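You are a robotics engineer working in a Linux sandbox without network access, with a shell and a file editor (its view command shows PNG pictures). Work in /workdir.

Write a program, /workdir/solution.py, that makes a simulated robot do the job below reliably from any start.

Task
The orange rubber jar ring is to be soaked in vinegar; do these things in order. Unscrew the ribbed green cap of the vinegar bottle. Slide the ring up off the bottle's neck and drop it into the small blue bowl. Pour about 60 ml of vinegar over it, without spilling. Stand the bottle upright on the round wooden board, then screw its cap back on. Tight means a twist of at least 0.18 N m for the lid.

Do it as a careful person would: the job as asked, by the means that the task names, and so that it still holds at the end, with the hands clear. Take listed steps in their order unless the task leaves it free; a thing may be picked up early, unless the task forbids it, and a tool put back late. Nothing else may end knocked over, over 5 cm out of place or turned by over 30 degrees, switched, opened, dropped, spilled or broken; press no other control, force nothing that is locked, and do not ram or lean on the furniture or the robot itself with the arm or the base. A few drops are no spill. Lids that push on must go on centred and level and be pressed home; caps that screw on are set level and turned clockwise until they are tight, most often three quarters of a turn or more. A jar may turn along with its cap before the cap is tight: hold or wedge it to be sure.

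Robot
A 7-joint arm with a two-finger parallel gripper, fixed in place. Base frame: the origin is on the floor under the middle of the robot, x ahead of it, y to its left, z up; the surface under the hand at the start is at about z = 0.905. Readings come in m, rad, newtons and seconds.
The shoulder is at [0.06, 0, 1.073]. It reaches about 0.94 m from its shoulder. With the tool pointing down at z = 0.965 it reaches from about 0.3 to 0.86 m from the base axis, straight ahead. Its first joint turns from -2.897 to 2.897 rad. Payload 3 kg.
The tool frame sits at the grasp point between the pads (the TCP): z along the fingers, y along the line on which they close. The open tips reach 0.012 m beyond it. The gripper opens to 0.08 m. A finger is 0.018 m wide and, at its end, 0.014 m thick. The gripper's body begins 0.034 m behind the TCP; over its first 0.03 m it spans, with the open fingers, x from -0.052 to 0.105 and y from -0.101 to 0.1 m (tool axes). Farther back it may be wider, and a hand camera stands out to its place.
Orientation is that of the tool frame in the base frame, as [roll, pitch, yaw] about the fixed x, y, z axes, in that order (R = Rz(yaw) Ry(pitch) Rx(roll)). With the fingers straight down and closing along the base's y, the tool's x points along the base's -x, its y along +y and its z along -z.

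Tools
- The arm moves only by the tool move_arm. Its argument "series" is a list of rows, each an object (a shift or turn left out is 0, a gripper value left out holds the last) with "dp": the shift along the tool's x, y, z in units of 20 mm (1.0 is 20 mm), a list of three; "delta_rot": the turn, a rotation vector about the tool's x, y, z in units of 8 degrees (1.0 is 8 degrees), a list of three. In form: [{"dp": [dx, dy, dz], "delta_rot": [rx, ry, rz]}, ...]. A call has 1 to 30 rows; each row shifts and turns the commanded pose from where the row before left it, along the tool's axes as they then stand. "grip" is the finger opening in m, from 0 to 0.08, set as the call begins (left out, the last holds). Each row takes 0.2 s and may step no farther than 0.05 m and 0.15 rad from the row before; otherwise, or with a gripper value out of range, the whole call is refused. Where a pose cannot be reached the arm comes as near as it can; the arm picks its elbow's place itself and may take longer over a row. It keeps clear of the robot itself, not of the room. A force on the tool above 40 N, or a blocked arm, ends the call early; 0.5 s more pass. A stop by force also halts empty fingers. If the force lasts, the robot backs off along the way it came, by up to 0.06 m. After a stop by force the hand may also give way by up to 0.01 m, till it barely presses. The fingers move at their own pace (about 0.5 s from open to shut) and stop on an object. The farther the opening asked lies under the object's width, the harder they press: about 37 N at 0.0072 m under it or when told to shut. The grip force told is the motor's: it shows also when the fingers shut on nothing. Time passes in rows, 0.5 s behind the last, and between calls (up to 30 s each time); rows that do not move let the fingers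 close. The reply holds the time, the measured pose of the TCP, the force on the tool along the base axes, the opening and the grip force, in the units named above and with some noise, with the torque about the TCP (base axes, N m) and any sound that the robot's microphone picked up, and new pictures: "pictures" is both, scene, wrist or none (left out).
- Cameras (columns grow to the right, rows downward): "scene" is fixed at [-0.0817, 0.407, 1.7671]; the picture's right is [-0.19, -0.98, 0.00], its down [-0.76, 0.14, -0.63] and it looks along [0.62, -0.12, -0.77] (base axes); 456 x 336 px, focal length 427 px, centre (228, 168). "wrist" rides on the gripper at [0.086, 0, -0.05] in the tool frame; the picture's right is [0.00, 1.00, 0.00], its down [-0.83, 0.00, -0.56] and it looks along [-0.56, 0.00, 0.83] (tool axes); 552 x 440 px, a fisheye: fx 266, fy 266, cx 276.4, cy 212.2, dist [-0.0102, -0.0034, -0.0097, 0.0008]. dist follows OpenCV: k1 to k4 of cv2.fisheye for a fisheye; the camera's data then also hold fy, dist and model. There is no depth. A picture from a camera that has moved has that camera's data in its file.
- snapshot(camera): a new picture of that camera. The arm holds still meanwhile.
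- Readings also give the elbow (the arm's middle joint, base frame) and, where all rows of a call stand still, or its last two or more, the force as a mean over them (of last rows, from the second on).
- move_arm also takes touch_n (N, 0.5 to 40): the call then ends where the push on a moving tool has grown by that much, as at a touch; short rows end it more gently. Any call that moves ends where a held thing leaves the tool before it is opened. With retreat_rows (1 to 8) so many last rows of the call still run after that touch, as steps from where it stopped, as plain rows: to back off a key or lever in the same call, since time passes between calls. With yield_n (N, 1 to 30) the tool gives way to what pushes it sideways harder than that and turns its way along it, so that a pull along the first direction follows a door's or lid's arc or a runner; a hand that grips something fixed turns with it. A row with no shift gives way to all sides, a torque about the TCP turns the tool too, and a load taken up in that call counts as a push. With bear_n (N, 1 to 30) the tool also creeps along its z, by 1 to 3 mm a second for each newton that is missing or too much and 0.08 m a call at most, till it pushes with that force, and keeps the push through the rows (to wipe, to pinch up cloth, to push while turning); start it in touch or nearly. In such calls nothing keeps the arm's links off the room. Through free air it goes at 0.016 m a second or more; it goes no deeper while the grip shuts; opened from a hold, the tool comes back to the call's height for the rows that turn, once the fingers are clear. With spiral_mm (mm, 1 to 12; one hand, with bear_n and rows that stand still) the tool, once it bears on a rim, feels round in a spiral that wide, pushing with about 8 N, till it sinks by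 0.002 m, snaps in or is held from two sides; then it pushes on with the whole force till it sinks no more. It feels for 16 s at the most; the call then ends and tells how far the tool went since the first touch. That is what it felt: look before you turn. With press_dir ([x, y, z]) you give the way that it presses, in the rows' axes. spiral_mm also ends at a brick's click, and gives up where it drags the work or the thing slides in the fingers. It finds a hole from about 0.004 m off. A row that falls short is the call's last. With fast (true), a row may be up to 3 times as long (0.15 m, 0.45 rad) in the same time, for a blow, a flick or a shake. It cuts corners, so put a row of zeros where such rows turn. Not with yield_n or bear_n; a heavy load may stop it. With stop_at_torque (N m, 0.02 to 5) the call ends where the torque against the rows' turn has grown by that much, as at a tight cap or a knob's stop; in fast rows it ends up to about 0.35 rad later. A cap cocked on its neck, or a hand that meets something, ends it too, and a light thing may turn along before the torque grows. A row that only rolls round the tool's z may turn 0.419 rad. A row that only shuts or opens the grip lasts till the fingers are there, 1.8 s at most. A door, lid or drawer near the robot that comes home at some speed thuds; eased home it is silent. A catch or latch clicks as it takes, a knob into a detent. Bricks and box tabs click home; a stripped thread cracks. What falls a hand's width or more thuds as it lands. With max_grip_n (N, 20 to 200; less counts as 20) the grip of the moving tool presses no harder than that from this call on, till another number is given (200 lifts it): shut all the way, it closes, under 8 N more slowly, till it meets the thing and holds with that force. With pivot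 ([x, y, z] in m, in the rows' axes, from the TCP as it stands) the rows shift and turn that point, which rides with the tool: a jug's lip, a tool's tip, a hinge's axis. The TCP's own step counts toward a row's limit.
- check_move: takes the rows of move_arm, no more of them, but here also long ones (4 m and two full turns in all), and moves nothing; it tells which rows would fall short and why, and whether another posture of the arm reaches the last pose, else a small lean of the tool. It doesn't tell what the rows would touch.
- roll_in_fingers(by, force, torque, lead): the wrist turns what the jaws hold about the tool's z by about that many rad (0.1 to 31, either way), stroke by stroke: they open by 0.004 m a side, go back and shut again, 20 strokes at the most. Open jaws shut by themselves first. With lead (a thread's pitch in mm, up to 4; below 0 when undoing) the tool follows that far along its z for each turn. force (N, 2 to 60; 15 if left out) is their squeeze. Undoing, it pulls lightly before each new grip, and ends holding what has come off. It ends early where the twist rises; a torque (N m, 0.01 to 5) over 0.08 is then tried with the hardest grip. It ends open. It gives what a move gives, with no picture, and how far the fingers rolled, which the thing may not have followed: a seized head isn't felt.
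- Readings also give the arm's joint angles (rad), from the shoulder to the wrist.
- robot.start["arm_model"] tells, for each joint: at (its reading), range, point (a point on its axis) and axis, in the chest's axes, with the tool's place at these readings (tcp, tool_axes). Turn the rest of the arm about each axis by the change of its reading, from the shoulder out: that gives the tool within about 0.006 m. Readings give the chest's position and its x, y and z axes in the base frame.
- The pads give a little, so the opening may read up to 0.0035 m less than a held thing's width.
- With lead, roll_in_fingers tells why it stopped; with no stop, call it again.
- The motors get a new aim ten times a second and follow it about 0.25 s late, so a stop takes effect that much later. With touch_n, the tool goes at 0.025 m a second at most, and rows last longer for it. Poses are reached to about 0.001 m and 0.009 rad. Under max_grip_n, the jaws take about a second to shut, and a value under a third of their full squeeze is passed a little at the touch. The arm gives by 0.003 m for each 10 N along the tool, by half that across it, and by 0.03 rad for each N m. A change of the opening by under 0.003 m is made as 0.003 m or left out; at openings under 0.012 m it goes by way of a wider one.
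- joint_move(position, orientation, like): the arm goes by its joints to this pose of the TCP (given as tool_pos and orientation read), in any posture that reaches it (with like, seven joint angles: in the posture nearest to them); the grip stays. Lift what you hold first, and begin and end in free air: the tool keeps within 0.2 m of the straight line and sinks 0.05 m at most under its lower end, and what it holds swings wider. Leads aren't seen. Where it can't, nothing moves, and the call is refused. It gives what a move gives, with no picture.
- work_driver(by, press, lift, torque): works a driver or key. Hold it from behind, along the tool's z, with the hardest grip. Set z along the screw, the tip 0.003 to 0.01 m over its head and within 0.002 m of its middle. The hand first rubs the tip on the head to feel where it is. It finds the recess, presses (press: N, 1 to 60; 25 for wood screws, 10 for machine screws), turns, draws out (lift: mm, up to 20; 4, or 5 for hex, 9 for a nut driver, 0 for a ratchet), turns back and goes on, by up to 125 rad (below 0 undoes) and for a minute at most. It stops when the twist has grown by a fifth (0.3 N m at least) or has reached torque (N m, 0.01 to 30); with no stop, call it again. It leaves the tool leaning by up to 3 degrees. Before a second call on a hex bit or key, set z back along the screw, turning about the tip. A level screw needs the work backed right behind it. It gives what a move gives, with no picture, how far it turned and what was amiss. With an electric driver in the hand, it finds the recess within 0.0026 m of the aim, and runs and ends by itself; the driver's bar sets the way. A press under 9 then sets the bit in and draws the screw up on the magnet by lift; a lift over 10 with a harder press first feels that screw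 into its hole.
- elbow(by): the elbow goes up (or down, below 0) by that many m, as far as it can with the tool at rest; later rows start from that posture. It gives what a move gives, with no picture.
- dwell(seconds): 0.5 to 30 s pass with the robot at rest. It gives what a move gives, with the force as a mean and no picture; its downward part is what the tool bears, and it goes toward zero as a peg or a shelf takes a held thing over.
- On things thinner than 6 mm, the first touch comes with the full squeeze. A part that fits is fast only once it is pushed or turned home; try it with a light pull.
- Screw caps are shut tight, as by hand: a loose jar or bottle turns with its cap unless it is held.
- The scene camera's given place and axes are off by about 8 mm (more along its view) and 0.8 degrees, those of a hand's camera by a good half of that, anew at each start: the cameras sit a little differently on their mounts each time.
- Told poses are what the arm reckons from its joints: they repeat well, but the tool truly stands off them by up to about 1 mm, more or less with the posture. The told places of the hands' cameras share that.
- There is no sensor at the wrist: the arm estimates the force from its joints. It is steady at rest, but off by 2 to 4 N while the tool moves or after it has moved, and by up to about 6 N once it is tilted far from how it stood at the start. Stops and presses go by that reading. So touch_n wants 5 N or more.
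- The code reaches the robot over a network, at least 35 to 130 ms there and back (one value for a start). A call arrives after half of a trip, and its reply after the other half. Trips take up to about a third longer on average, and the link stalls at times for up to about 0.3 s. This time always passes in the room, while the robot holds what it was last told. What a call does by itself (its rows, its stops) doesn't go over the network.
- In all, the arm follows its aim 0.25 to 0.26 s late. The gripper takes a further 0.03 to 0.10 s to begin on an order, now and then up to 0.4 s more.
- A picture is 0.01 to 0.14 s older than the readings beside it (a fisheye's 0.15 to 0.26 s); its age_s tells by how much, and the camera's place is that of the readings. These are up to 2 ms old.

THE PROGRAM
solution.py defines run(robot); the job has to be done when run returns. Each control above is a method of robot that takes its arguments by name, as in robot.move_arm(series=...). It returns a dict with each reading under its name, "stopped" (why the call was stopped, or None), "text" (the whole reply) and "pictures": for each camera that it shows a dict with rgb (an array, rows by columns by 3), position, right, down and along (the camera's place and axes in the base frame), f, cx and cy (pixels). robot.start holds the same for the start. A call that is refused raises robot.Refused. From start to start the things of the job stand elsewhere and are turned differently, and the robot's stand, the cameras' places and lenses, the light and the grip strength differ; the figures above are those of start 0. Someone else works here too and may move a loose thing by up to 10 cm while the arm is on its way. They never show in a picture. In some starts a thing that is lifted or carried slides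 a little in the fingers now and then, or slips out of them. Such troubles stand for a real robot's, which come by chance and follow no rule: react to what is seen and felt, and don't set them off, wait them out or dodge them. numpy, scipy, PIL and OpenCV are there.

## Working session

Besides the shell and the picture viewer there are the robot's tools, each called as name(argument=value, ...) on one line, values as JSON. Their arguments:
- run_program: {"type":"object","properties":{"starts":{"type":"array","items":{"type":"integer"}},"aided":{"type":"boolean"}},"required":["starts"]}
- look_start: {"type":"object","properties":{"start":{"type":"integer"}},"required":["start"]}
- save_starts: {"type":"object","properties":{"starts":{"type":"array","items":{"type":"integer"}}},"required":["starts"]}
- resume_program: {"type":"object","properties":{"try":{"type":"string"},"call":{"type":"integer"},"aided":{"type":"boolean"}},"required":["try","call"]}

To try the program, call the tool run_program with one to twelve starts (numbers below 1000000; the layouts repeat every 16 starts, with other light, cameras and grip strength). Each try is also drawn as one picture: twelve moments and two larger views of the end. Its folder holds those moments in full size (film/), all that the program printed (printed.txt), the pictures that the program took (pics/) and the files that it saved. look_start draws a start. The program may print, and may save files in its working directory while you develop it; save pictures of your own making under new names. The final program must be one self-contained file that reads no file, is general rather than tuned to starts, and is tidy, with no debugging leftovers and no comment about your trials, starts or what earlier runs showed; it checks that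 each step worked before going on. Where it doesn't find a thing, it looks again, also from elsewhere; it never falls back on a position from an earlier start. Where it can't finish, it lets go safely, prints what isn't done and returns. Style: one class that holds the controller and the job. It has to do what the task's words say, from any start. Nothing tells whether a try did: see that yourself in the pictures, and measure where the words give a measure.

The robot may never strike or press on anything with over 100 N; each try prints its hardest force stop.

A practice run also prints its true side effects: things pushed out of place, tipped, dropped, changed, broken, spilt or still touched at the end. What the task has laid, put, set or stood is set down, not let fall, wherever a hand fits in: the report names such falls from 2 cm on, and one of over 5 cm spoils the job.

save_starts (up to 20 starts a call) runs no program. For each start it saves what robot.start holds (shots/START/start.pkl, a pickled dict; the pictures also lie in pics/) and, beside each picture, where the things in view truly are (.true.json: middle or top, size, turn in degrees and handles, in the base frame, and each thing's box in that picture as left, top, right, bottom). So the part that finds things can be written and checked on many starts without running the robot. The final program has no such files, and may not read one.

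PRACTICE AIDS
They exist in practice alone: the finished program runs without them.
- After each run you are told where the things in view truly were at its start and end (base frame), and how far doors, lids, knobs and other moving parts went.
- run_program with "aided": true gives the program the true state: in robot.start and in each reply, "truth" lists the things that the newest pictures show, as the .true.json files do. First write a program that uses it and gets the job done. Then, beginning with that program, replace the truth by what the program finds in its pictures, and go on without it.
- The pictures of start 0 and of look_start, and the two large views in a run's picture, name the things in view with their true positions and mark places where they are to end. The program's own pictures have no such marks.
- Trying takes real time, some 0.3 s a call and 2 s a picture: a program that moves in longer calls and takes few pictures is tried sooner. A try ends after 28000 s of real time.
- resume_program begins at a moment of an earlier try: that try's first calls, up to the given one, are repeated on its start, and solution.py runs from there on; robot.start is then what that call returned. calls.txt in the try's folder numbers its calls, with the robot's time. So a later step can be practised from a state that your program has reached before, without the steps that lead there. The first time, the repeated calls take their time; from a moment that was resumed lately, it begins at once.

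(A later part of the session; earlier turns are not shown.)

```bash
cd /workdir; cat src/d3_find.py
```

```text
    def parts(self, name):
        """The parts by which a thing is known, and their heights over its foot."""
        if name == 'bottle':
            return {part: {'cap': CAP_SEAT + 0.008, 'ring': RING_SEAT, 'band': BAND_SEAT}[part] for part in self.marks}
        return {name: {'bowl': BOWL_H, 'board': BOARD_H, 'cap': 0.008, 'ring': 0.003}[name]}

    def spot(self, name, pictures, middle, reach):
        """Where near middle a thing fits the pictures best, and how well: 1 is enough."""
        cell = 0.001 if reach < 0.2 else 0.002
        scores = []
        for part, height in self.parts(name).items():
            fit, seen = np.sum([self.evidence(part, picture, middle + UP * height, reach, cell)
                                for picture in pictures], axis=0)
            scores.append(fit / (seen + 0.25 * np.sqrt(len(pictures))) / ENOUGH[part])
        score, grid = np.mean(scores, axis=0), level_grid(middle, reach, cell)
        best = np.unravel_index(score.argmax(), score.shape)
        weight = np.maximum(score - 0.85 * score[best], 1e-12) * (np.linalg.norm(grid - grid[best], axis=2) < 0.008)
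        return np.tensordot(weight, grid, 2) / weight.sum(), score[best]

    def see(self, name, picture):
        """Finds a thing again in a picture, at or near its last place, and tells whether it showed."""
        for reach in (0.015, 0.13):
            place, score = self.spot(name, [picture], self.place[name], reach)
            if score >= 1 and apart(place, self.place[name]) < reach - 0.005:
                self.place[name] = place
                return True
        return False

    def seems_moved(self, name):
        """Whether the scene camera shows a thing away from its place."""
        expected = self.place[name] + self.scene_error
        place, score = self.spot(name, [self.robot.snapshot(camera='scene')['pictures']['scene']], expected, 0.13)
        return score >= 1 and apart(place, expected) > 0.02

    def sight(self, name, picture):
        """Where the axis of the cap, or of the bare neck, stands by its outline."""
        if name == 'cap':
            radius, heights = CAP_R, (0.0, CAP_H)
        elif 'cap' in self.marks:
            radius, heights = CAP_R, (BAND_SEAT - 0.0015, CAP_SEAT + CAP_H - 0.0015)
        else:
            radius, heights = BAND_R, (BAND_SEAT - 0.002, BAND_SEAT + 0.0015)
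        place = self.place[name]
        for reach in (0.008, 0.003):
            place = self.outline(picture, place, radius, heights, reach)
        return place

    def fix_axis(self, name, pictures):
        """Fixes that axis from pictures taken alike from several sides. The camera's error turns with the hand, so it
        is solved for too: the unknowns are x, y and the errors along and across the view."""
        rows, values = [[0, 0, 0.12, 0], [0, 0, 0, 0.5]], [0, 0]
        for picture in pictures:
            place = self.sight(name, picture)
            along = (place - self.eye(picture)[0])[:2] / apart(place, self.eye(picture)[0])
            across = np.array([-along[1], along[0]])
            rows += [0.5 * np.append(along, [1, 0]), np.append(across, [0, 1])]
            values += [0.5 * along @ place[:2], across @ place[:2]]
        self.place[name] = at(np.linalg.lstsq(rows, values, rcond=None)[0], self.place[name][2])

    def in_sight(self, picture, points, image):
        """The values of an image at points inside the bowl, and which of them show through its mouth."""
        values, seen = self.sample(picture, points, image)
        eye, rim = self.eye(picture)[0], self.place['bowl'] + UP * BOWL_H
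        return values, seen & (np.linalg.norm(level_hit(eye, points - eye, rim[2]) - rim, axis=2) < BOWL_R - 0.005)

    def floor_tint(self, picture):
        """How blue the bowl's floor looks where the ring does not lie on it."""
        tints, seen = self.in_sight(picture, level_grid(self.place['bowl'] + 0.013 * UP, 0.02, 0.001), self.tints(picture))
        seen &= cv2.dilate(np.uint8(tints[..., GREEN] < -0.1), np.ones((5, 5))) == 0
        if seen.sum() < 50:
            raise RuntimeError('the floor of the bowl does not show')
        return np.median(tints[seen, BLUE])

    def amount_by_edge(self, picture):
        """How many ml the edge of the vinegar in the bowl tells, or None where no clear edge shows beyond the ring."""
        amounts = np.arange(26, 141)
        radii, heights = (np.interp(amounts, FILLS[0], row)[:, None, None] for row in FILLS[1:3])
        (inner, seen), (outer, _) = (
            self.in_sight(picture, self.place['bowl'] + UP * heights + OUTWARD * (radii + side), self.tints(picture))
            for side in (-0.0012, 0.0012))
        score = (np.tanh((outer - inner)[..., LIGHT] / 0.25) * seen).sum(1) / (seen.sum(1) + 10)
        weight = np.maximum(score - 0.85 * score.max(), 0) * (np.abs(amounts - amounts[score.argmax()]) < 12)
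        return weight @ amounts / weight.sum() if score.max() > 0.5 else None

    def overlook(self, bearing, views):
        """Pictures from high over the table at this bearing, for each (tilt, side) of the views that can be reached."""
        hover = at(self.shoulder + 0.52 * way(bearing), self.table + 0.36)
        return [self.look() for tilt, side in views
                if self.travel([[(hover, attitude(bearing + side * DEG, tilt * DEG, np.pi))]]) is not None]

    def search(self, name):
        """Looks for a thing from several places, with both cameras."""
        last = at(self.place.get(name, self.shoulder + 0.6 * way(self.bearing(self.p))), self.table)
        for offset in (0.0, -0.5, 0.5):
            bearing = self.bearing(last) + offset
            if self.held == 'bottle':
                hover = at(self.shoulder + 0.55 * way(bearing), self.table + 0.3)
                pictures = [self.look() for side in (-90, -45, 0, 45, 90)
                            if self.travel([[(hover, attitude(bearing + side * DEG, 90 * DEG))]]) is not None]
            else:
                pictures = self.overlook(bearing, [(0, 90), (0, 0), (0, -90)])
            pictures.append(self.robot.snapshot(camera='scene')['pictures']['scene'])
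            place, score = max((self.spot(name, [picture], last, 0.45) for picture in pictures), key=lambda x: x[1])
            if score >= 1:
                self.place[name] = place
                return
        raise RuntimeError(f'the {name} is not to be seen')

    def survey(self):
        """Learns how the wrist camera sits, where the things stand, where the table is bare and what else is tall."""
        start, names = self.robot.start['pictures'], ('bottle', 'bowl', 'board')
        first = dict(start['wrist'], hand=(self.p, self.r, self.width))
        ahead = at(self.shoulder + 0.5 * way(self.bearing(self.p)), self.table)
        guesses = [self.spot(name, [start['scene']], ahead, 0.6) for name in names]
        middle = np.mean([place for place, score in guesses if score >= 1] or [ahead], axis=0)
        for offset in (0.0, 0.3, -0.3):
            bearing = self.bearing(middle) + offset
            down = self.overlook(bearing, [(0, 90), (0, 0), (0, -90)])
            slanting = self.overlook(bearing, [(30, side) for side in range(-80, 101, 36)])
            middle = self.shoulder + 0.6 * way(bearing)
            bare = self.calibrate([first] + down + slanting, middle)
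            if bare is not None:
                break
        else:
            raise RuntimeError('the table does not show clearly')
        for name in names:
            place, score = self.spot(name, down + slanting, at(middle, self.table), 0.55)
            if score >= 1:
                self.place[name] = place
            else:
                self.search(name)
        self.scene_error = np.median([place - self.place[name] for name, (place, _) in zip(names, guesses)], axis=0)
        self.scene_error[2] = 0.0
        self.tall = self.tall_things(slanting)
        self.bare = self.wooden(bare, down + slanting)

    def wooden(self, places, pictures):
        """Those of these places on the table that have the tint of wood and lie amid others like them."""
        places = np.array([at(place, self.table) for place in np.unique(places.round(3), axis=0)])
        tints, seen = zip(*(self.sample(picture, places[None], self.tints(picture)) for picture in pictures))
        off = np.abs(np.concatenate(tints)[..., :2]).max(2)
        places = places[np.ma.median(np.ma.array(off, mask=~np.concatenate(seen)), axis=0).filled(1.0) < 0.17]
        around = np.array([0.07 * way(heading) for heading in np.arange(8) * np.pi / 4])
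        return places[cKDTree(places).query(places[:, None] + around)[0].max(1) < 0.04]

    def free_places(self):
        """Places on the bare table, best first: away from the things and well within reach."""
        def merit(place):
            gap = min(apart(place, other) - radius for _, other, radius, _ in self.obstacles())
            return min(gap, 0.15) - 0.5 * max(0.0, abs(apart(place, self.shoulder) - 0.57) - 0.08) - 0.05 * apart(
                place, self.p)
        return sorted(self.bare, key=merit, reverse=True)[:30]
```

```bash
cd /workdir; sed -n 1,420p src/e_job.py
```

```text
    # ------------------------------------------------------------------ coming to things

    def come_to(self, name, paths_at, meant, lead=()):
        """Goes to the best of the paths at a thing and looks at it there; follows the thing if it has been moved.

        The look is taken after the path's poses named in lead. Gives the path's index and the picture.
        """
        for _ in range(4):
            place = self.place[name]
            paths = paths_at(place)
            index = self.travel(paths, meant)
            if index is None:
                raise RuntimeError(f'there is no way to get at the {name}')
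            self.go(*(paths[index][k] for k in lead))
            picture = self.look()
            seen = self.see(name, picture)
            if seen and apart(self.place[name], place) < 0.015:
                return index, picture
            if lead:
                self.go(paths[index][0])
            if not seen:
                self.search(name)
        raise RuntimeError(f'the {name} does not stay where it was seen')

    def check_still(self, name):
        """Looks once more that a thing is where it was, and gives the picture."""
        place, picture = self.place[name], self.look()
        if not self.see(name, picture) or apart(self.place[name], place) > 0.012:
            raise RuntimeError(f'the {name} is no longer where it was')
        return picture

    def close_in(self, name, peek, *poses):
        """Goes from the peek through poses where the bottle hides a thing; goes back to look if it seems moved."""
        self.go(*poses, step=0.03)
        if self.seems_moved(name):
            self.go(*poses[-2::-1], peek, step=0.03)
            self.check_still(name)
            self.go(*poses, step=0.03)

    def side_headings(self, place, sides=(1, -1)):
        return self.bearing(place) + np.radians([side * angle for side in sides for angle in range(20, 121, 10)])

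    def side_paths(self, place, height, sides=(1, -1)):
        """Ways of the level hand down along the bottle, in to its axis at this height, and up again."""
        stations = ((0.03, 0.31), (0.015, 0.26), (0.015, 0.205), (0.015, height), (GRASP_BACK, height),
                    (GRASP_BACK, height + 0.1))
        return [[(place + UP * rise - back * way(heading), attitude(heading, 90 * DEG)) for back, rise in stations]
                for heading in self.side_headings(place, sides)]

    def come_beside(self, height, sides=(1, -1)):
        """Brings the open fingers to either side of the bottle at this height, looking as they go."""
        self.grip(0.08)
        index, _ = self.come_to('bottle', lambda place: self.side_paths(place, height, sides), ('bottle',))
        for station in (1, 2, 3):
            p, r = self.side_paths(self.place['bottle'], height, sides)[index][station]
            self.go((at(p, self.aim[0][2]), r))
            if self.lower(self.aim[0][2] - p[2], 8):
                raise RuntimeError('the hand met something beside the bottle')
            if station < 3:
                self.check_still('bottle')
        self.go_exactly(self.side_paths(self.place['bottle'], height, sides)[index][4])

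    def put_down(self):
        """Sets what the hand holds on a free place of the table and draws the hand away."""
        name = self.held
        tilt, roll = self.lean[:2] if name == 'cap' else (90 * DEG * (name == 'bottle'), 0.0)
        height = GRASP_H if name == 'bottle' else cap_hold(tilt)
        for place in self.free_places():
            paths = [[(place + UP * (height + rise), attitude(heading, tilt, roll)) for rise in (0.07, 0.02, 0.0)]
                     for heading in np.radians(range(-180, 180, 15))]
            index = self.travel(paths, ('table',))
            if index is not None:
                break
        else:
            raise RuntimeError(f'there is no free place for the {name}')
        self.go(paths[index][1], step=0.02)
        self.lower(0.035)
        self.log('put down', self.p - paths[index][2][0])
        self.shift(0.001 * UP)
        self.held, self.place[name] = None, at(self.p, self.table)
        self.withdraw()

    def withdraw(self):
        """Opens the fingers and draws them back and up."""
        self.grip(min(0.08, self.width + 0.008))
        self.grip(0.08)
        self.shift(-0.015 * self.r[:, 2])
        self.shift(0.05 * UP - 0.04 * at(self.r[:, 2], 0.0), step=0.025)

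    # ------------------------------------------------------------------ the cap

    def cap_paths(self, seat, lean, sense):
        """Ways to a cap whose lower edge is at seat: a swing above it to see it from three sides, the way down, and
        a stroke about its axis, counter-clockwise for sense 1. On the table (sense 0) there is no stroke."""
        tilt, roll, stroke = lean
        centre = seat + UP * cap_hold(tilt)
        swing = sense * stroke or 80 * DEG
        paths = []
        for middle in self.bearing(seat) + np.radians(range(-40, 41, 5) if tilt and sense else range(-180, 180, 15)):
            headings = middle + swing * np.linspace(-0.5, 0.5, 9)
            rs = [attitude(heading, tilt, roll) for heading in headings]
            hovers = [(centre + 0.06 * UP - 0.05 * np.sin(tilt) * way(heading), r) for heading, r in zip(headings, rs)]
            paths.append(hovers[::-2] + [(centre + 0.03 * UP, rs[0])] + [(centre, r) for r in rs[:9 if sense else 1]])
        return paths

    def choose_lean(self, sense):
        """The most upright way of holding the cap (tilt, roll, stroke) that the arm has room for at the bottle."""
        costs = []
        for lean in np.radians(LEANS):
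            ranked = self.rate(self.cap_paths(self.place['bottle'] + UP * CAP_SEAT, lean, sense), ('bottle',))
            costs.append(ranked[0][0] if ranked else np.inf)
            if costs[-1] < 1.25:
                break
        if not np.isfinite(min(costs)):
            raise RuntimeError('the top of the bottle is out of reach')
        return np.radians(LEANS[int(np.argmin(costs))])

    def aim_at(self, name, sense):
        """Fixes the axis of the cap, or of the neck, and comes close over it. Gives the pose that holds the cap there."""
        def paths_at(place):
            return self.cap_paths(place + UP * (CAP_SEAT if name == 'bottle' else 0.0), self.lean, sense)

        index, picture = self.come_to(name, paths_at, (name, 'table'))
        path, pictures = paths_at(self.place[name])[index], [picture]
        for hovers in (path[1:3], path[3:5]):
            self.go(*hovers)
            pictures.append(self.check_still(name))
        self.fix_axis(name, pictures)
        path = paths_at(self.place[name])[index]
        self.go_exactly(path[5])
        return path[6]

    def pinch_cap(self, pose):
        self.go_exactly(pose)
        self.swung = 0.0
        if abs(self.grip(0.0) - 2 * CAP_R) > 0.004:
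            raise RuntimeError('the fingers missed the cap')

    def take_cap(self, name, sense):
        """Pinches the cap, which is on the bottle or stands by itself, for turning it in this sense."""
        self.grip(0.08)
        self.lean = self.choose_lean(sense)
        self.pinch_cap(self.aim_at(name, sense if name == 'bottle' else 0))

    def press(self, newtons, angle=0.0):
        """Turns the hand about the bottle's axis, while it moves so as to stay on that axis and press down this hard."""
        p, r = self.aim
        move = at(0.5 * (self.place['bottle'] - self.p), (self.reply['ft_force'][2] - newtons) / STIFFNESS)
        self.go((p + move, turn(UP * angle) @ r), swing=0.1)

    def unload(self):
        self.go((self.p, self.aim[1]))

    def regrip(self, sense, rise):
        """Lets go of the cap, swings back by a stroke and pinches the cap anew, so much over its tight height."""
        tilt, _, stroke = self.lean
        self.unload()
        self.grip(0.06)
        self.place['bottle'] = at(self.p, self.place['bottle'][2])
        hold, r, pictures = UP * (CAP_SEAT + cap_hold(tilt) + rise), self.aim[1], []
        for share in (0.0, 0.5, 1.0):
            self.go((self.place['bottle'] + hold, turn(-sense * UP * stroke * share) @ r))
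            pictures.append(self.look())
        self.fix_axis('bottle', pictures)
        self.pinch_cap((self.place['bottle'] + hold, self.aim[1]))

    def twist(self, sense, newtons, enough):
        """Turns the pinched cap under a press, stroke by stroke, until enough(angle, rise, twists felt) holds.

        The press makes the bottle's foot grip what it stands on. Gives the cap's rise and the twists.
        """
        stroke = self.lean[2]
        part = stroke / np.ceil(stroke / (35 * DEG))
        rise, twists = 0.0, []
        while not enough(len(twists) * part, rise, twists):
            if self.swung > stroke - part / 2:
                self.regrip(sense, 0.001 if newtons == HARD else THREAD_RISE)
            for _ in range(8):
                if abs(self.reply['ft_force'][2] - newtons) > 3:
                    self.press(newtons)
            height = self.p[2]
            self.press(newtons, sense * part)
            self.swung += part
            rise += self.p[2] - height
            twists.append(-sense * np.dot(self.reply['torque'], self.r[:, 2]) / self.r[2, 2])
            self.log('twist', len(twists) * part / DEG, 'rise', rise * 1000, twists[-1], (self.p - self.place['bottle'])[:2] * 1000)
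        return rise, twists

    def unscrew(self):
        self.take_cap('bottle', 1)
        self.twist(1, HARD, lambda angle, rise, _: angle > (130 if rise > 0.0009 else 395) * DEG)
        self.twist(1, GENTLE, lambda angle, *_: angle > 260 * DEG)
        self.unload()
        foot = at(self.p, self.place['bottle'][2])
        self.shift(0.03 * UP, step=0.006)
        aside = 0.015 * self.r[:, 1]
        self.shift(aside)
        picture = self.look()
        stayed, came = (self.evidence('ring', picture, foot + UP * RING_SEAT + shift, 0.004, 0.001)[0].max()
                        for shift in (0.0, 0.027 * UP + aside))
        self.log('lift test', stayed, came)
        if came > stayed:
            self.shift(-aside)
            raise RuntimeError('the bottle turned with its cap')
        self.held, self.marks, self.place['bottle'] = 'cap', ('band',), foot
        self.shift(0.03 * UP - 0.04 * way(self.bearing(self.p)))

    def uncap(self):
        if 'cap' in self.marks:
            self.unscrew()
        if self.held == 'cap':
            self.put_down()
        if not self.see('cap', self.look()):
            self.search('cap')

    def seat_cap(self):
        """Lowers the held cap over the neck. Where it meets the lip instead, it tries close by in a widening spiral."""
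        centre, r = self.aim_at('bottle', -1)
        self.go((centre + 0.022 * UP, r))
        for k in range(36):
            self.go_exactly((at(centre + 0.0006 * np.sqrt(k) * way(2.4 * k), self.aim[0][2]), r))
            self.lower(self.aim[0][2] - centre[2] + 0.006)
            self.log('touched', k, (self.p - centre) * 1000)
            if self.p[2] < centre[2] + 0.009:
                self.held, self.marks, self.swung = None, ('cap',), 0.0
                self.place['bottle'] = at(self.p, self.place['bottle'][2])
                del self.place['cap']
                return
            self.shift(0.003 * UP)
        raise RuntimeError('the cap does not go over the neck')

    def recap(self):
        if 'cap' in self.marks:
            self.take_cap('bottle', -1)
        else:
            if self.held != 'cap':
                self.take_cap('cap', -1)
                self.held = 'cap'
                self.shift(0.07 * UP, step=0.02)
            self.seat_cap()

        def tight(twists):
            return np.mean(twists[-3:]) > np.mean(free + twists[:3]) + 0.14

        first_rise, free = self.twist(-1, GENTLE, lambda angle, *_: angle > 95 * DEG)
        rise, twists = self.twist(-1, HARD, lambda angle, _, twists: angle > 295 * DEG and tight(twists) or angle > 595 * DEG)
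        self.unload()
        self.place['bottle'] = at(self.p, self.place['bottle'][2])
        self.withdraw()
        self.log('tight', tight(twists), first_rise * 1000, rise * 1000)
        if not tight(twists) and first_rise + rise > -THREAD_RISE / 2:
            raise RuntimeError('the cap neither sank nor grew tight')
        self.check_still('bottle')

    # ------------------------------------------------------------------ the ring

    def fetch_ring(self):
        """Slides the ring up off the neck, or picks it up from where it has fallen."""
        self.come_beside(RING_SEAT - 0.004)
        if self.grip(RING_GRIP) < 0.045:
            self.withdraw()
            self.shift(0.08 * UP)
            self.pick_ring()
            return
        self.held, self.ring_off = 'ring', True
        self.shift(0.035 * UP, step=0.01)
        # The ring gives as it leaves the neck; lifted slowly there, it would slide out before the fingers follow.
        top = (self.aim[0] + 0.085 * UP, self.aim[1])
        if not self.go(top, step=0.028):
            self.go(top)

    def pick_ring(self):
        def paths_at(place):
            return [[(place + UP * height, attitude(heading, 0.0)) for height in (0.15, 0.04, 0.013)]
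                    for heading in np.radians(range(-180, 180, 15))]

        self.ring_off = True
        self.search('ring')
        index, _ = self.come_to('ring', paths_at, ('table',))
        self.go(paths_at(self.place['ring'])[index][1])
        self.lower(0.035)
        self.shift(0.001 * UP)
        self.held = 'ring'
        self.grip(RING_GRIP)
        self.shift(0.11 * UP, step=0.02)

    def drop_paths(self, place):
        """Ways to a look down into the bowl, and from there to just over its rim."""
        return [[(place + back * way(heading) + UP * height, attitude(heading, 45 * DEG))
                 for back, height in ((-0.03, 0.22), (0.0, 0.15), (0.008, 0.085))]
                for heading in np.radians(range(-180, 180, 15))]

    def drop_ring(self):
        index, _ = self.come_to('bowl', self.drop_paths, ('bowl',))
        hover, above, low = self.drop_paths(self.place['bowl'])[index]
        self.go(above, low, step=0.025)
        self.check_still('bowl')
        self.held = None
        self.grip(0.07)
        self.go(above, hover, grip=0.08)

    def ring_in_bowl(self):
        _, picture = self.come_to('bowl', self.drop_paths, ('bowl',))
        return self.spot('ring', [picture], self.place['bowl'] + 0.01 * UP, 0.025)[1] >= 1

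    def move_ring(self):
        if self.held != 'ring':
            if self.ring_off and self.ring_in_bowl():
                return
            self.fetch_ring()
            squeezes = [self.note(self.robot.dwell(seconds=0.5))['grasp_force'] for _ in range(3)]
            self.log('ring up', squeezes)
            if max(squeezes) < 0.6:
                self.held = None
                raise RuntimeError('the ring did not come along')
        self.drop_ring()
        if not self.ring_in_bowl():
            raise RuntimeError('the ring is not in the bowl')

    # ------------------------------------------------------------------ the bottle

    def peek(self, place, heading, sense):
        """Two poses beside a place: the held bottle upright, and tipped so that the camera sees past it."""
        hand = at(place + 0.132 * sense * way(heading + 90 * DEG) - 0.11 * way(heading), self.table + 0.2)
        return [(hand, attitude(heading, 90 * DEG, sense * tip * DEG)) for tip in (0, 30)]

    def pour_paths(self, place):
        """Rolls that tip the held bottle's mouth over the bowl, in either sense and from every side."""
        paths = []
        for sense, heading in itertools.product((1, -1), self.side_headings(place)):
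            hand = at(place + 0.132 * sense * way(heading + 90 * DEG) - GRASP_BACK * way(heading), self.table + 0.125)
            paths.append(self.peek(place, heading, sense) + [
                (hand + UP * rise, attitude(heading, 90 * DEG, sense * tip))
                for tip, rise in ((35 * DEG, 0.04), (READY_TIP, 0.0), (80 * DEG, 0.0), (LAST_TIP, 0.0))])
        return paths

    def stand_paths(self, place):
        """Ways to set the held bottle down on the board and draw the hand away."""
        paths = []
        for sense, heading in itertools.product((1, -1), self.side_headings(place)):
            stations = ((0.0, 0.07), (0.0, 0.025), (0.0, 0.0), (0.055, 0.05), (0.055, 0.18))
            paths.append(self.peek(place, heading, sense) + [
                (place + UP * (BOARD_H + GRASP_H + rise) - (GRASP_BACK + back) * way(heading), attitude(heading, 90 * DEG))
                for back, rise in stations])
        return paths

    def grasp_side(self):
        """The side (1 or -1) from which the hand holds the bottle best all the way: taking, pouring and standing."""
        costs = {1: 0.0, -1: 0.0}
        for paths, meant, self.held in ((self.pour_paths(self.place['bowl']), ('bowl',), 'bottle'),
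                                        (self.stand_paths(self.place['board']), ('board', 'table'), 'bottle'),
                                        (self.side_paths(self.place['bottle'], GRASP_H), ('bottle',), None)):
            ranked = self.rate(paths, meant)
            for side in costs:
                costs[side] += min([cost for cost, _, q, _ in ranked if side * q[4] > 0.5], default=100.0)
        return min(costs, key=costs.get)

    def take_bottle(self):
        self.come_beside(GRASP_H, (self.grasp_side(),))
        if abs(self.grip(0.0) - 2 * BOTTLE_R) > 0.005:
            raise RuntimeError('the fingers missed the bottle')
        self.held = 'bottle'
        self.shift(0.08 * UP, step=0.016)

    def measure(self, picture):
        """How many ml the bowl holds, and whether that is sure. The tint tells it roughly until an edge shows."""
        tint = self.floor_tint(picture)
        if self.dry_tint is None:
            self.dry_tint = tint
        rough = np.interp(self.dry_tint - tint, FILLS[3], FILLS[0])
        amount = self.amount_by_edge(picture) if rough > 15 else None
        if amount is None and rough > 20:
            self.note(self.robot.dwell(seconds=4))
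            amount = self.amount_by_edge(self.check_still('bowl'))
        self.log('measured', self.tip / DEG, 'tint', self.dry_tint - tint, rough, 'edge', amount)
        return (rough, False) if amount is None else (amount, True)

    def pour(self):
        """Tips the bottle farther each time and lets it run out to its lip, and looks into the bowl in between."""
        if self.held != 'bottle':
            self.take_bottle()
        index, picture = self.come_to('bowl', self.pour_paths, ('bowl',), lead=(1,))
        while True:
            upright, peek, near, (hand, r), further, _ = self.pour_paths(self.place['bowl'])[index]
            amount, sure = self.measure(picture)
            if amount > WANTED_ML - 5:
                break
            ml_per_degree = np.interp(self.tip / DEG, (73, 81), (14, 23))
            tip = self.tip + max(0.3, (WANTED_ML - 10 * (not sure) - amount) / ml_per_degree) * DEG
            if tip > LAST_TIP:
                raise RuntimeError('no more vinegar comes')
            self.close_in('bowl', peek, near, (hand, r))
            sense = np.sign(unturn(r.T @ further[1])[2])
            for angle in (tip - 6 * DEG, tip):
                self.go((hand, r @ turn([0, 0, sense * (angle - READY_TIP)])))
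            self.note(self.robot.dwell(seconds=9))
            self.tip = max(self.tip + 0.1 * DEG, np.arccos(self.r[2, 0]))
            self.go((hand, r))
            self.go(near, peek, step=0.03)
            picture = self.check_still('bowl')
        print(f'The bowl holds about {amount:.0f} ml.')
        self.go(upright)

    def stand_bottle(self):
        if self.held != 'bottle':
            self.take_bottle()
        index, _ = self.come_to('board', self.stand_paths, ('board', 'table'), lead=(1,))
        upright, peek, above, low, down, _, away = self.stand_paths(self.place['board'])[index]
        self.close_in('board', peek, upright, above, low)
        if not self.lower(0.033, 8):
            raise RuntimeError('the bottle did not meet the board')
        self.log('stood', self.p - down[0])
        self.held, self.place['bottle'] = None, self.place['board'] + UP * BOARD_H
        self.withdraw()
        self.go(away)
        picture = self.check_still('bottle')
        self.see('board', picture)
        if apart(self.place['bottle'], self.place['board']) > BOARD_R - BOTTLE_R:
            raise RuntimeError('the bottle stands at the edge of the board')
```

```bash
cd /workdir; sed -n 421,900p src/e_job.py; cat src/f_tail.py src/z_dev.py dev/build.sh dev/resume.py
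```

```text
    # ------------------------------------------------------------------ the job

    def recover(self):
        """Brings the hand into free air after a step went wrong, with what it still holds and the bottle upright."""
        self.note(self.robot.dwell(seconds=0.5))
        if self.held in LEAST_WIDTH and self.width < LEAST_WIDTH[self.held]:
            self.held, self.place[self.held] = None, at(self.p, self.table)
        if self.held == 'bottle':
            heading = np.arctan2(self.r[1, 2], self.r[0, 2])
            self.go((at(self.p, max(self.p[2], self.table + 0.2)), attitude(heading, 90 * DEG)))
        elif self.held:
            self.shift(0.04 * UP)
        else:
            self.unload()
            if self.width > LEAST_WIDTH['cap'] and self.reply['grasp_force'] > 15:
                self.lower(0.07)
            self.withdraw()

    def let_go(self):
        """Leaves the hand empty and clear of things."""
        self.recover()
        if self.held:
            self.put_down()

    def attempt(self, step, tries):
        """Does a step, and takes it up again where it goes wrong. Tells whether it got done."""
        for k in range(tries):
            try:
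                if k:
                    self.recover()
                step()
                return True
            except (RuntimeError, self.robot.Refused) as trouble:
                print(f'Trouble: {trouble}.')
                self.aim = (self.p, self.r)
        return False

    def work(self):
        steps = [('find the things', self.survey),
                 ('unscrew the cap', self.uncap),
                 ('slide the ring off the neck and drop it into the bowl', self.move_ring),
                 ('pour 60 ml of vinegar over the ring', self.pour),
                 ('stand the bottle on the board', self.stand_bottle),
                 ('screw the cap back on', self.recap)]
        for k, (_, step) in enumerate(steps):
            if not self.attempt(step, 6):
                self.attempt(self.let_go, 2)
                print('Not done: ' + '; '.join(words for words, _ in steps[k:]) + '.')
                return
        print('The job is done.')

def run(robot):
    Job(robot).work()


import pickle, time as _time, traceback
np.set_printoptions(precision=4, suppress=True, linewidth=220)
KEY = {'bottle': 'condiment bottle', 'bowl': 'small bowl', 'board': 'round cheese board', 'cap': 'lid', 'ring': 'rubber jar seal'}


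class Spy:
    def __init__(s, robot):
        s.r, s.start, s.truth, s.calls, s.notes = robot, robot.start, {}, [('start', {}, robot.start)], []
        s.take(robot.start)

    def take(s, o):
        for t in o.get('truth') or []:
            old = s.truth.get(t['name'])
            if old and t['name'] in (KEY['bowl'], KEY['board']) and apart(old['centre'], t['centre']) > 0.004:
                print('   [%d] !!MOVED %s %s -> %s' % (len(s.calls) - 1, t['name'], old['centre'], t['centre']))
            s.truth[t['name']] = t

    def __getattr__(s, name):
        if name == 'Refused':
            return s.r.Refused
        def call(**kw):
            o = getattr(s.r, name)(**kw)
            s.calls.append((name, kw, o)); s.take(o)
            extra = [l for l in o['text'].split('\n') if not l.startswith(('clock', 'tool_pos', 'orientation', 'ft_force', 'torque', 'grip_width', 'grasp_force', 'joint', 'elbow', 'chest', 'stops so far', 'mean force', 'truth', 'picture'))]
            extra = [l[:260] for l in extra if l.strip() and '.png' not in l and l != 'taken']
            extra = [l for l in extra if 'as much as was asked' not in l]
            if extra: print('   [%d] %s %s' % (len(s.calls) - 1, name, ' | '.join(extra)))
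            return o
        return call


def _log(self, tag, *more):
    o = self.reply
    T = self.robot.truth
    seen = {t['name'] for t in self.robot.calls[-1][2].get('truth') or []}
    tr = ' '.join('%s%s y%d t%d' % (n[:3], T[n]['centre'], T[n]['yaw'], T[n]['tilt']) for n in ('condiment bottle', 'lid', 'rubber jar seal') if n in seen)
    more = [round(float(m), 3) if isinstance(m, (float, np.floating)) else m for m in more]
    print('[%d] %.1fs %s' % (len(self.robot.calls) - 1, o['clock'], tag), *more, '| p', self.p, 'F', o['ft_force'], 'w', o['grip_width'], o['grasp_force'], tr, flush=True)


Job.log = _log


def _err(self, name, place):
    t = self.robot.truth.get(KEY[name])
    return ((np.array(place[:2]) - t['centre'][:2]) * 1000).round(1) if t else None


def _wrap(name):
    inner = getattr(Job, name)
    def outer(self, *a, **k):
        self.log('>> ' + name, self.q.round(2), *[x for x in a if isinstance(x, str)])
        try:
            return inner(self, *a, **k)
        except Exception as e:
            if not getattr(e, 'told', 0): self.log('!!RAISED', name, repr(e)); e.told = 1
            raise
    setattr(Job, name, outer)


for _n in STEPS:
    if hasattr(Job, _n): _wrap(_n)

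_spot, _sight, _fix, _look, _lean = Job.spot, Job.sight, Job.fix_axis, Job.look, Job.choose_lean
def spot(self, name, pictures, middle, reach):
    place, score = _spot(self, name, pictures, middle, reach)
    print('   [%d] spot %s %s n%d reach %.3f score %.2f err %s' % (len(self.robot.calls) - 1, name, 'w' if 'hand' in pictures[0] else 'SCENE', len(pictures), reach, score, _err(self, name, place)), place)
    return place, score
def sight(self, name, picture):
    out = _sight(self, name, picture); print('   sight', name, _err(self, 'cap' if 'cap' in self.marks else name, out)); return out
def fix_axis(self, name, pictures):
    _fix(self, name, pictures); print('   aimed', name, _err(self, 'cap' if 'cap' in self.marks else name, self.place[name]))
def look(self):
    import sys
    out = _look(self)
    state = {k: (dict(v) if isinstance(v, dict) else v) for k, v in vars(self).items() if k in 'mount table scene_error place wood marks held lean swung ring_off dry_tint tip bare tall'.split()}
    self.robot.notes.append(dict(state, call=len(self.robot.calls) - 1, by=[sys._getframe(k).f_code.co_name for k in (1, 2, 3)]))
    return out
def choose_lean(self, sense):
    out = _lean(self, sense); print('   lean', np.degrees(out)); return out
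Job.spot, Job.sight, Job.fix_axis, Job.look, Job.choose_lean = spot, sight, fix_axis, look, choose_lean
_run = run


def run(robot):
    spy = Spy(robot)
    try:
        _run(spy)
    except Exception:
        traceback.print_exc()
    finally:
        pickle.dump(spy.calls, open('calls.pkl', 'wb')); pickle.dump(spy.notes, open('notes.pkl', 'wb'))
        print('cpu %.0f' % _time.process_time() + '\n' * 1900)
#!/bin/bash
# build.sh [extra]   (env ASSIST=1 lets the truth stand in where vision fails)
cd /workdir/src
{ cat a_head.py b_motion.py c_plan.py d[0-9]_*.py e_job.py f_tail.py; echo "ASSIST=${ASSIST:-0}"; echo "STEPS='survey search recover let_go unscrew put_down fetch_ring pick_ring drop_ring ring_in_bowl take_bottle pour stand_bottle take_cap seat_cap recap'.split()"; cat $1 z_dev.py; } > ../solution.py
python3 -m py_compile ../solution.py


def resumed(robot, run, call):
    """A Job in the state of an earlier try at this call."""
    import pickle
    calls = pickle.load(open(f'/workdir/runs/{run}/calls.pkl', 'rb')); notes = pickle.load(open(f'/workdir/runs/{run}/notes.pkl', 'rb'))
    now = robot.start
    robot.start = dict(calls[0][2], **{k: v for k, v in now.items() if k != 'pictures'})
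    for _, _, o in calls[:call + 1]: robot.take(o)
    job = Job(robot)
    n = [n for n in notes if n['call'] <= call][-1]
    for k, v in n.items():
        if k not in ('call', 'by'): setattr(job, k, v)
    return job
```

```bash
cd /workdir; ls dev runs; cat dev/t_band4.py dev/t_band5.py dev/t_body.py dev/db.py dev/fake.py; cat /tmp/x.py | sed -n 14,200p
```

```text
dev:
base.py
build.sh
cal.pkl
cam.py
data.py
db.py
dump.py
e1.py
e10.py
e11.py
e12.py
e13.py
e14.py
e2.py
e3.py
e4.py
e5.py
e6.py
e7.py
e8.py
e9.py
fake.py
kin.py
last.sh
mk_band.py
mk_world.py
mont.py
resume.py
show.sh
t_ang.py
t_band0.py
t_band1.py
t_band2.py
t_band3.py
t_band4.py
t_band5.py
t_body.py
t_cal.py
t_cal2.py
t_cal3.py
t_cap.py
t_dbg.py
t_det.py
t_lay.py
t_plan.py
t_reach.py
t_ring.py
t_ring2.py
t_tall.py
t_vol0.py
t_vol1.py
t_vol2.py
t_vol3.py
t_vol4.py
t_vol5.py
t_vol6.py
t_vol7.py
t_vol8.py
vis.py
world.pkl

runs:
002_start1
003_start1
004_start1
005_start1
006_start1
007_start1
008_start1
009_start17
009_start4
009_start9
010_start1
011_start1
012_start1
013_start1
013_start10
013_start12
013_start3
013_start4
013_start7
014_start1
014_start10
014_start12
014_start3
014_start4
014_start7
015_start16
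015_start18
015_start19
015_start21
015_start22
015_start23
015_start24
015_start25
015_start26
015_start27
015_start29
015_start31
016_start32
016_start34
016_start35
016_start38
016_start39
016_start46
017_start35
018_start35
019_start39
020_start39
021_start35
022_start39
023_start35
024_start38
025_start38
026_start48
026_start50
026_start51
026_start54
026_start55
026_start58
027_start54
028_start54
029_start54
import sys; sys.path.insert(0,'/workdir/dev')
from db import *
D=pickle.load(open('/tmp/band.pkl','rb')); j=Job(R0(calls('026_start54')[0][2]))
def band(p,middle,reach,cell,R,side,lo,hi,f0):
    grid=level_grid(middle,reach+0.03,cell); t,seen=j.sample(p,grid,j.tints(p)); ray=grid-j.eye(p)[0]
    seen&=np.hypot(ray[...,0],ray[...,1])<-2.5*ray[...,2]
    green=np.where(seen,t[...,GREEN],np.nan).astype(np.float32)
    toward=-ray[...,:2]/np.linalg.norm(ray[...,:2],axis=2,keepdims=True)
    fit=tot=0
    for out in OUTWARD[::3,:2]:
        inner,line,outer=(cv2.warpAffine(green,np.column_stack([np.eye(2),-out[::-1]*(R+s)/cell]),green.shape) for s in(-side,0,side))
        w=ramp(toward@out,f0,f0+0.4); ridge=line-np.maximum(inner,outer)
        fit=fit+w*np.nan_to_num(ramp(ridge,lo,hi)); tot=tot+w*np.isfinite(ridge)
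    m=round(0.03/cell)
    return (fit/(tot+3))[m:-m,m:-m]
for R,side,lo,hi,f0,cell in [(0.0148,0.004,0.02,0.15,-0.3,0.001),(0.0148,0.004,0.05,0.2,-0.3,0.001),(0.0148,0.005,0.03,0.15,-0.5,0.001),(0.0148,0.005,0.05,0.2,-0.5,0.002)]:
    rows=[]
    for run,i,p,b,ring,j.mount,j.wood,by in D:
        s=band(p,b+UP*BAND_SEAT,0.14,cell,R,side,lo,hi,f0); g=level_grid(b,0.14,cell); d=np.linalg.norm(g-b,axis=2)
        k=np.where(d<0.008,s,0).argmax()
        rows.append((np.linalg.norm(j.eye(p)[0]-b-0.216*UP),s[d<0.006].max(),s[d>0.012].max(),d.flat[k]*1000,int(run[-2:]),i))
    a=np.array(rows); print(R,side,lo,hi,f0,cell)
    for lo_,hi_ in((0,0.25),(0.25,0.4),(0.4,1)):
        m=a[(a[:,0]>lo_)&(a[:,0]<hi_)]; print('   n',len(m),'true',np.sort(m[:,1])[:8].round(2),'false',np.sort(m[:,2])[-4:].round(2),'err',np.percentile(m[:,3],[50,90]).round(1),m[np.argsort(m[:,1])[:3],4:].ravel())
exec(open('/workdir/dev/t_band4.py').read().split('for R,side')[0])
ims=[];rows=[]
for run,i,p,b,ring,j.mount,j.wood,by in D:
    if np.linalg.norm(j.eye(p)[0]-b-0.216*UP)>0.25: continue
    s=band(p,b+UP*BAND_SEAT,0.14,0.001,0.0148,0.004,0.03,0.17,-0.3); g=level_grid(b,0.14,0.001); d=np.linalg.norm(g-b,axis=2)
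    k=np.where(d>0.012,s,0).argmax(); f=g.reshape(-1,3)[k]
    rows.append((s.flat[k],s[d<0.006].max(),d.flat[k],run,i))
    c,_=j.sample(p,level_grid(f+UP*BAND_SEAT,0.04,0.0005)); im=c[...,::-1].clip(0,255).astype(np.uint8).copy(); cv2.circle(im,(80,80),30,(255,0,255),1)
    cv2.putText(im,'%s %d %.2f/%.2f'%(run[-2:],i,s.flat[k],s[d<0.006].max()),(2,10),0,0.4,(0,255,255),1); ims.append(im)
o=np.argsort([-r[0] for r in rows]); print(np.array([rows[k][:3] for k in o]).T.round(2))
mont([ims[k] for k in o[:16]],'/tmp/v.png',8)
import sys; sys.path.insert(0,'/workdir/dev')
from db import *
def body(j,p,middle,reach,cell):
    out=[]
    for h in (0.10,0.12,0.14):
        g=level_grid(middle+UP*h,reach,cell); t,seen=j.sample(p,g,j.tints(p))
        d=np.float32(ramp(-t[...,GREEN],0.1,0.3)*ramp(-t[...,LIGHT],0.0,0.5))
        out.append(blur(d*seen,0.008/cell)/(blur(np.float32(seen),0.008/cell)+0.05))
    return np.max(out,0)
if __name__=='__main__':
  for run in RUNS:
    k=0
    for j,i,cam,p,T,n in looks(run):
        if 'condiment bottle' not in T or j.held=='bottle': continue
        b,capped,ring=state(T)
        if capped or (run=='026_start54' and 160<i<215) or i>260 and run=='026_start54' or (run=='026_start48' and i>200): continue
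        if not j.pixels(p,b[None]+0.216*UP)[2][0]: continue
        reach=0.3; cell=0.002
        fit,seen=j.evidence('band',p,b+UP*BAND_SEAT,reach,cell); s=fit/(seen+0.25)
        if seen[150,150]<0.5: continue
        B=body(j,p,b,reach,cell)
        g=level_grid(b,reach,cell); d=np.linalg.norm(g-b,axis=2); near=d<0.006; far=d>0.015
        c=s*ramp(B,0.1,0.5)
        print(run,i,cam[0],n['by'][0][:8] if cam=='wrist' else '','ring' if ring else '','dist %.2f'%np.linalg.norm(j.eye(p)[0]-b-0.216*UP),'band %.2f/%.2f'%(s[near].max(),s[far].max()),'body %.2f'%B[150,150],'both %.2f/%.2f'%(c[near].max(),c[far].max()),'at %.3f'%d[far][c[far].argmax()])
"""All saved looks with the job's state and the truth."""
from vis import *
import pickle,os
def looks(run):
    C=calls(run); N=pickle.load(open(f'/workdir/runs/{run}/notes.pkl','rb')); j=Job(R0(C[0][2])); T={}; last=None
    good=[n for n in N if np.any(n['mount'])]
    if not good: return
    for i,(name,kw,o) in enumerate(C):
        for t in o.get('truth') or []: T[t['name']]=t
        if 'tool_pos' in o: j.note(o)
        for cam,p in (o.get('pictures') or {}).items():
            n=([good[0]]+[n for n in good if n['call']<=i])[-1]
            j.mount,j.table,j.wood,j.place,j.held=n['mount'],n['table'],n['wood'],dict(n['place']),n['held']
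            yield j,i,cam,(j.tagged(p) if cam=='wrist' else dict(p)),dict(T),n
def state(T):
    b=np.array(T['condiment bottle']['centre']); l=T.get('lid'); r=T.get('rubber jar seal')
    capped=l is None or (apart(l['centre'],b)<0.004 and l['centre'][2]-b[2]<0.12)
    ring=r is not None and apart(r['centre'],b)<0.005 and abs(r['centre'][2]-b[2]-0.057)<0.004
    return b-[0,0,0.116],capped,ring
RUNS=[os.path.basename(d) for d in sorted(glob.glob('/workdir/runs/*')) if os.path.exists(d+'/notes.pkl') and os.path.basename(d)[:3] in ('015','016','026')]
"""Kinematic stand-in for the robot, to check plans offline. usage: fake.py [-v] [-s seed] layouts"""
import sys,copy,time,pickle; sys.path.insert(0,'/workdir/dev')
from kin import load,truth
import numpy as np
src=''.join(open('/workdir/src/'+f).read() for f in 'a_head.py b_motion.py c_plan.py d1_camera.py d2_things.py d3_find.py e_job.py'.split())
open('/tmp/fsrc.py','w').write(src); exec(compile(src,'/tmp/fsrc.py','exec'),globals())
np.set_printoptions(precision=3,suppress=True,linewidth=200)
WORLD=pickle.load(open('/workdir/dev/world.pkl','rb'))
KEY = {'bottle': 'condiment bottle', 'bowl': 'small bowl', 'board': 'round cheese board'}
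class Fake:
    class Refused(Exception): pass
    def __init__(s,n):
        s.start=load(n); s.k=Job(s); s.q=s.k.q.copy(); s.p,s.R=s.k.p,s.k.r; s.t=0; s.w=0.08; s.job=None; s.fz=0; s.worst=1
    def reply(s,stop=None,text=''):
        d=dict(s.start); d.update(stopped=stop,text=text,clock=round(s.t,1),tool_pos=s.p.tolist(),orientation=roll_pitch_yaw(s.R),ft_force=[0,0,0],torque=[0,0,0],grip_width=s.w,grasp_force=2); d['joint angles']=s.q.tolist(); d['mean force']=[0,0,s.fz]
        return d
    def tall(s):
        j=s.job
        if j.tall is not None:
            keep,j.place=j.place,{}; tb,j.table=j.table,0; s.worst=min(s.worst,j.clearance(s.q[None])[0]); j.place,j.table=keep,tb
    def move_arm(s,series,grip=None,**kw):
        text='';stop=None
        if grip is not None:
            if grip==0: grip=0.031 if abs(s.R[2,2])>0.3 else 0.0635
            if grip==RING_GRIP: grip=0.055
            s.w=grip
        for r in series:
            dp=np.array(r['dp'])*0.02; w=np.array(r['delta_rot'])*8*DEG
            assert np.linalg.norm(dp)<=0.0501 and (np.linalg.norm(w)<=0.15 or (np.linalg.norm(w[:2])<1e-6 and abs(w[2])<=0.419 and np.linalg.norm(dp)<1e-9)),(dp,w)
            s.p=s.p+s.R@dp; s.R=s.R@turn(w); q,e,_=s.k.solve(s.q[None],s.p[None],s.R[None],6); s.q=q[0]; s.t+=0.2
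            if e[0]>2e-3: text='out of reach %s %s'%(e,s.q)
        s.t+=0.55; s.tall()
        return s.reply(stop,text)
    def joint_move(s,position,orientation,like):
        s.t+=1.5+1.6*np.abs(np.array(like)-s.q).max(); s.q=np.array(like); s.p=np.array(position); s.R=Rotation.from_euler('xyz',orientation).as_matrix()
        if V: print('      jump',s.p,s.q.round(2))
        s.tall()
        return s.reply()
    def snapshot(s,camera): return s.reply()
    def dwell(s,seconds):
        s.t+=seconds+0.55
        if s.R[2,0]<0.17: s.fz+=0.06
        return s.reply()
_print=print
def print(*a,**k):
    if not str(a[0]).startswith('The bowl'): _print(*a,**k)
class Blind(Job):
    def log(s,*a):
        if V and a[0] not in('twist','pour'): print('  ',*a)
    def survey(s):
        T=truth(s.n); s.place={k:at(T[v]['centre'],s.table) for k,v in KEY.items()}
        tall,s.bare=WORLD.get(s.n) or (None,np.array([a*s.place['bottle']+b*s.place['bowl']+(1-a-b)*s.place['board']+o*way(h) for a in(.2,.4) for b in(.2,.4) for o in(.05,.1) for h in range(6)]))
        if SEED:
            rng=np.random.default_rng(SEED*100+s.n); name=list(KEY)[SEED%3]
            for _ in range(100):
                new=s.place[name]+rng.uniform(0.06,0.1)*way(rng.uniform(0,7))
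                if min(apart(new,p) for k,p in s.place.items() if k!=name)>0.14 and apart(new,s.shoulder)<0.85: break
            s.place[name]=new
        s.tall=None if tall is None else cKDTree(tall)
        b=s.bearing(np.mean(list(s.place.values()),0)); s.overlook(b,[(0,90),(0,0),(0,-90)]+[(30,x) for x in range(-80,101,36)]); s.robot.worst=1
    def see(s,name,picture): return True
    def fix_axis(s,name,pictures): pass
    def evidence(s,*a): return np.ones((2,3,3))
    def spot(s,*a): return None,2
    def seems_moved(s,*a): return False
    def measure(s,*a): return max(0,(s.tip/DEG-84)*22),True
    def lower(s,depth,newtons=6):
        import sys
        hit=sys._getframe(1).f_code.co_name!='come_beside'
        s.shift(-(depth-0.009*hit)*UP); return hit
    def press(s,newtons,angle=0.0):
        s.go((s.aim[0]+UP*angle*0.0006,turn(UP*angle)@s.aim[1]),swing=0.1); s.reply['ft_force']=[0,0,newtons]
    def look(s): s.follow([s.aim]*2)
args=sys.argv[1:]; V='-v' in args; args=[a for a in args if a!='-v']; SEED=0
if args[:1]==['-s']: SEED=int(args[1]); args=args[2:]
if __name__=='__main__':
    for n in (map(int,args) if args else range(16)):
        f=Fake(n); j=Blind(f); j.n=n; f.job=j; t0=time.time(); leans=[]
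        def cl(sense,inner=j.choose_lean): o=inner(sense); leans.append(np.degrees(o).round()); return o
        j.choose_lean=cl
        try:
            j.survey()
            for step in (j.uncap,j.move_ring,j.pour,j.stand_bottle,j.recap): step()
            print(n,'ok',round(f.t),'cpu',round(time.time()-t0,1),*leans,'tall %.3f'%f.worst,flush=True)
        except RuntimeError as e: print(n,'FAIL',e,round(f.t),{k:(round(apart(p,j.shoulder),2),round(np.degrees(j.bearing(p)))) for k,p in j.place.items()},flush=True)
    return job

def run(robot):
    j = resumed(robot, '026_start54', 226)
    j.held = None
    base, r = j.aim
    def ring(): return robot.truth['rubber jar seal']
    def say(tag):
        t = ring(); b = robot.truth['condiment bottle']
        print('   ', tag, 'z %.4f w %.4f gf %.1f ring in tool' % (j.p[2], j.width, j.reply['grasp_force']), ((np.array(t['centre']) - j.p) @ j.r * 1000).round(1), 'z', t['centre'][2], 'tilt', t['tilt'], 'bottle', b['centre'], b['tilt'], 'LEFT' if j.reply['stopped'] else '', flush=True)
    for h in (0.11, 0.125, 0.135, 0.14, 0.145, 0.15, 0.153, 0.156, 0.159):
        j.go((at(base, 0.905 + h), r), max_grip_n=20); j.grip(0.0); j.follow([j.aim] * 3); say('profile %.3f' % (h - 0.009)); j.grip(0.075)
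    j.go((at(base, 1.25), r), max_grip_n=200)
    place = j.place['bottle'] = at(robot.truth['condiment bottle']['centre'], 0.905)
    for pitch, tip, rise in [(0, .027, 0.003)] * 2 + [(0, .026, 0.003)] + [(10, .0255, 0.004)] * 2 + [(10, .0245, 0.004)] * 2 + [(0, .028, 0.002)]:
        print('trial', pitch, tip, rise)
        def paths_at(place):
            out = []
            for roll in (90, -90):
                for heading in j.side_headings(place):
                    rr = attitude(heading, (90 - pitch) * DEG, roll * DEG)
                    tcp = place + UP * (RING_SEAT + rise) - tip * way(heading) - 0.012 * rr[:, 2]
                    out.append([(tcp - 0.04 * rr[:, 2], rr), (tcp - 0.012 * rr[:, 2], rr), (tcp, rr), (tcp + 0.1 * UP, rr)])
            return out
        paths = paths_at(place)
        path = paths[j.travel(paths, ('bottle',))]
        j.grip(0.013); j.look()
        j.go_exactly(path[1]); j.go(path[2], step=0.004); j.look(); say('in')
        j.grip(0.0); j.look(); say('pinched')
        j.shift(0.03 * UP, step=0.008); say('30')
        j.shift(0.06 * UP, step=0.015); j.look(); say('90')
        if ring()['centre'][2] > 1.14:
            j.go((j.aim[0] + 0.05 * UP, j.aim[1] @ turn([0.6, 0, 0]))); say('swung'); j.go((path[2][0] + 0.09 * UP, path[2][1])); say('back')
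            j.shift(at(place - ring()['centre'], 0.0)); j.shift(-(ring()['centre'][2] - 1.083) * UP, step=0.01)
        j.grip(0.013); j.shift(-0.03 * j.r[:, 2]); j.look(); say('released')
        place = at(robot.truth['condiment bottle']['centre'], 0.905)
        if abs(ring()['centre'][2] - 1.078) > 0.005:
            say('LOST'); break
```

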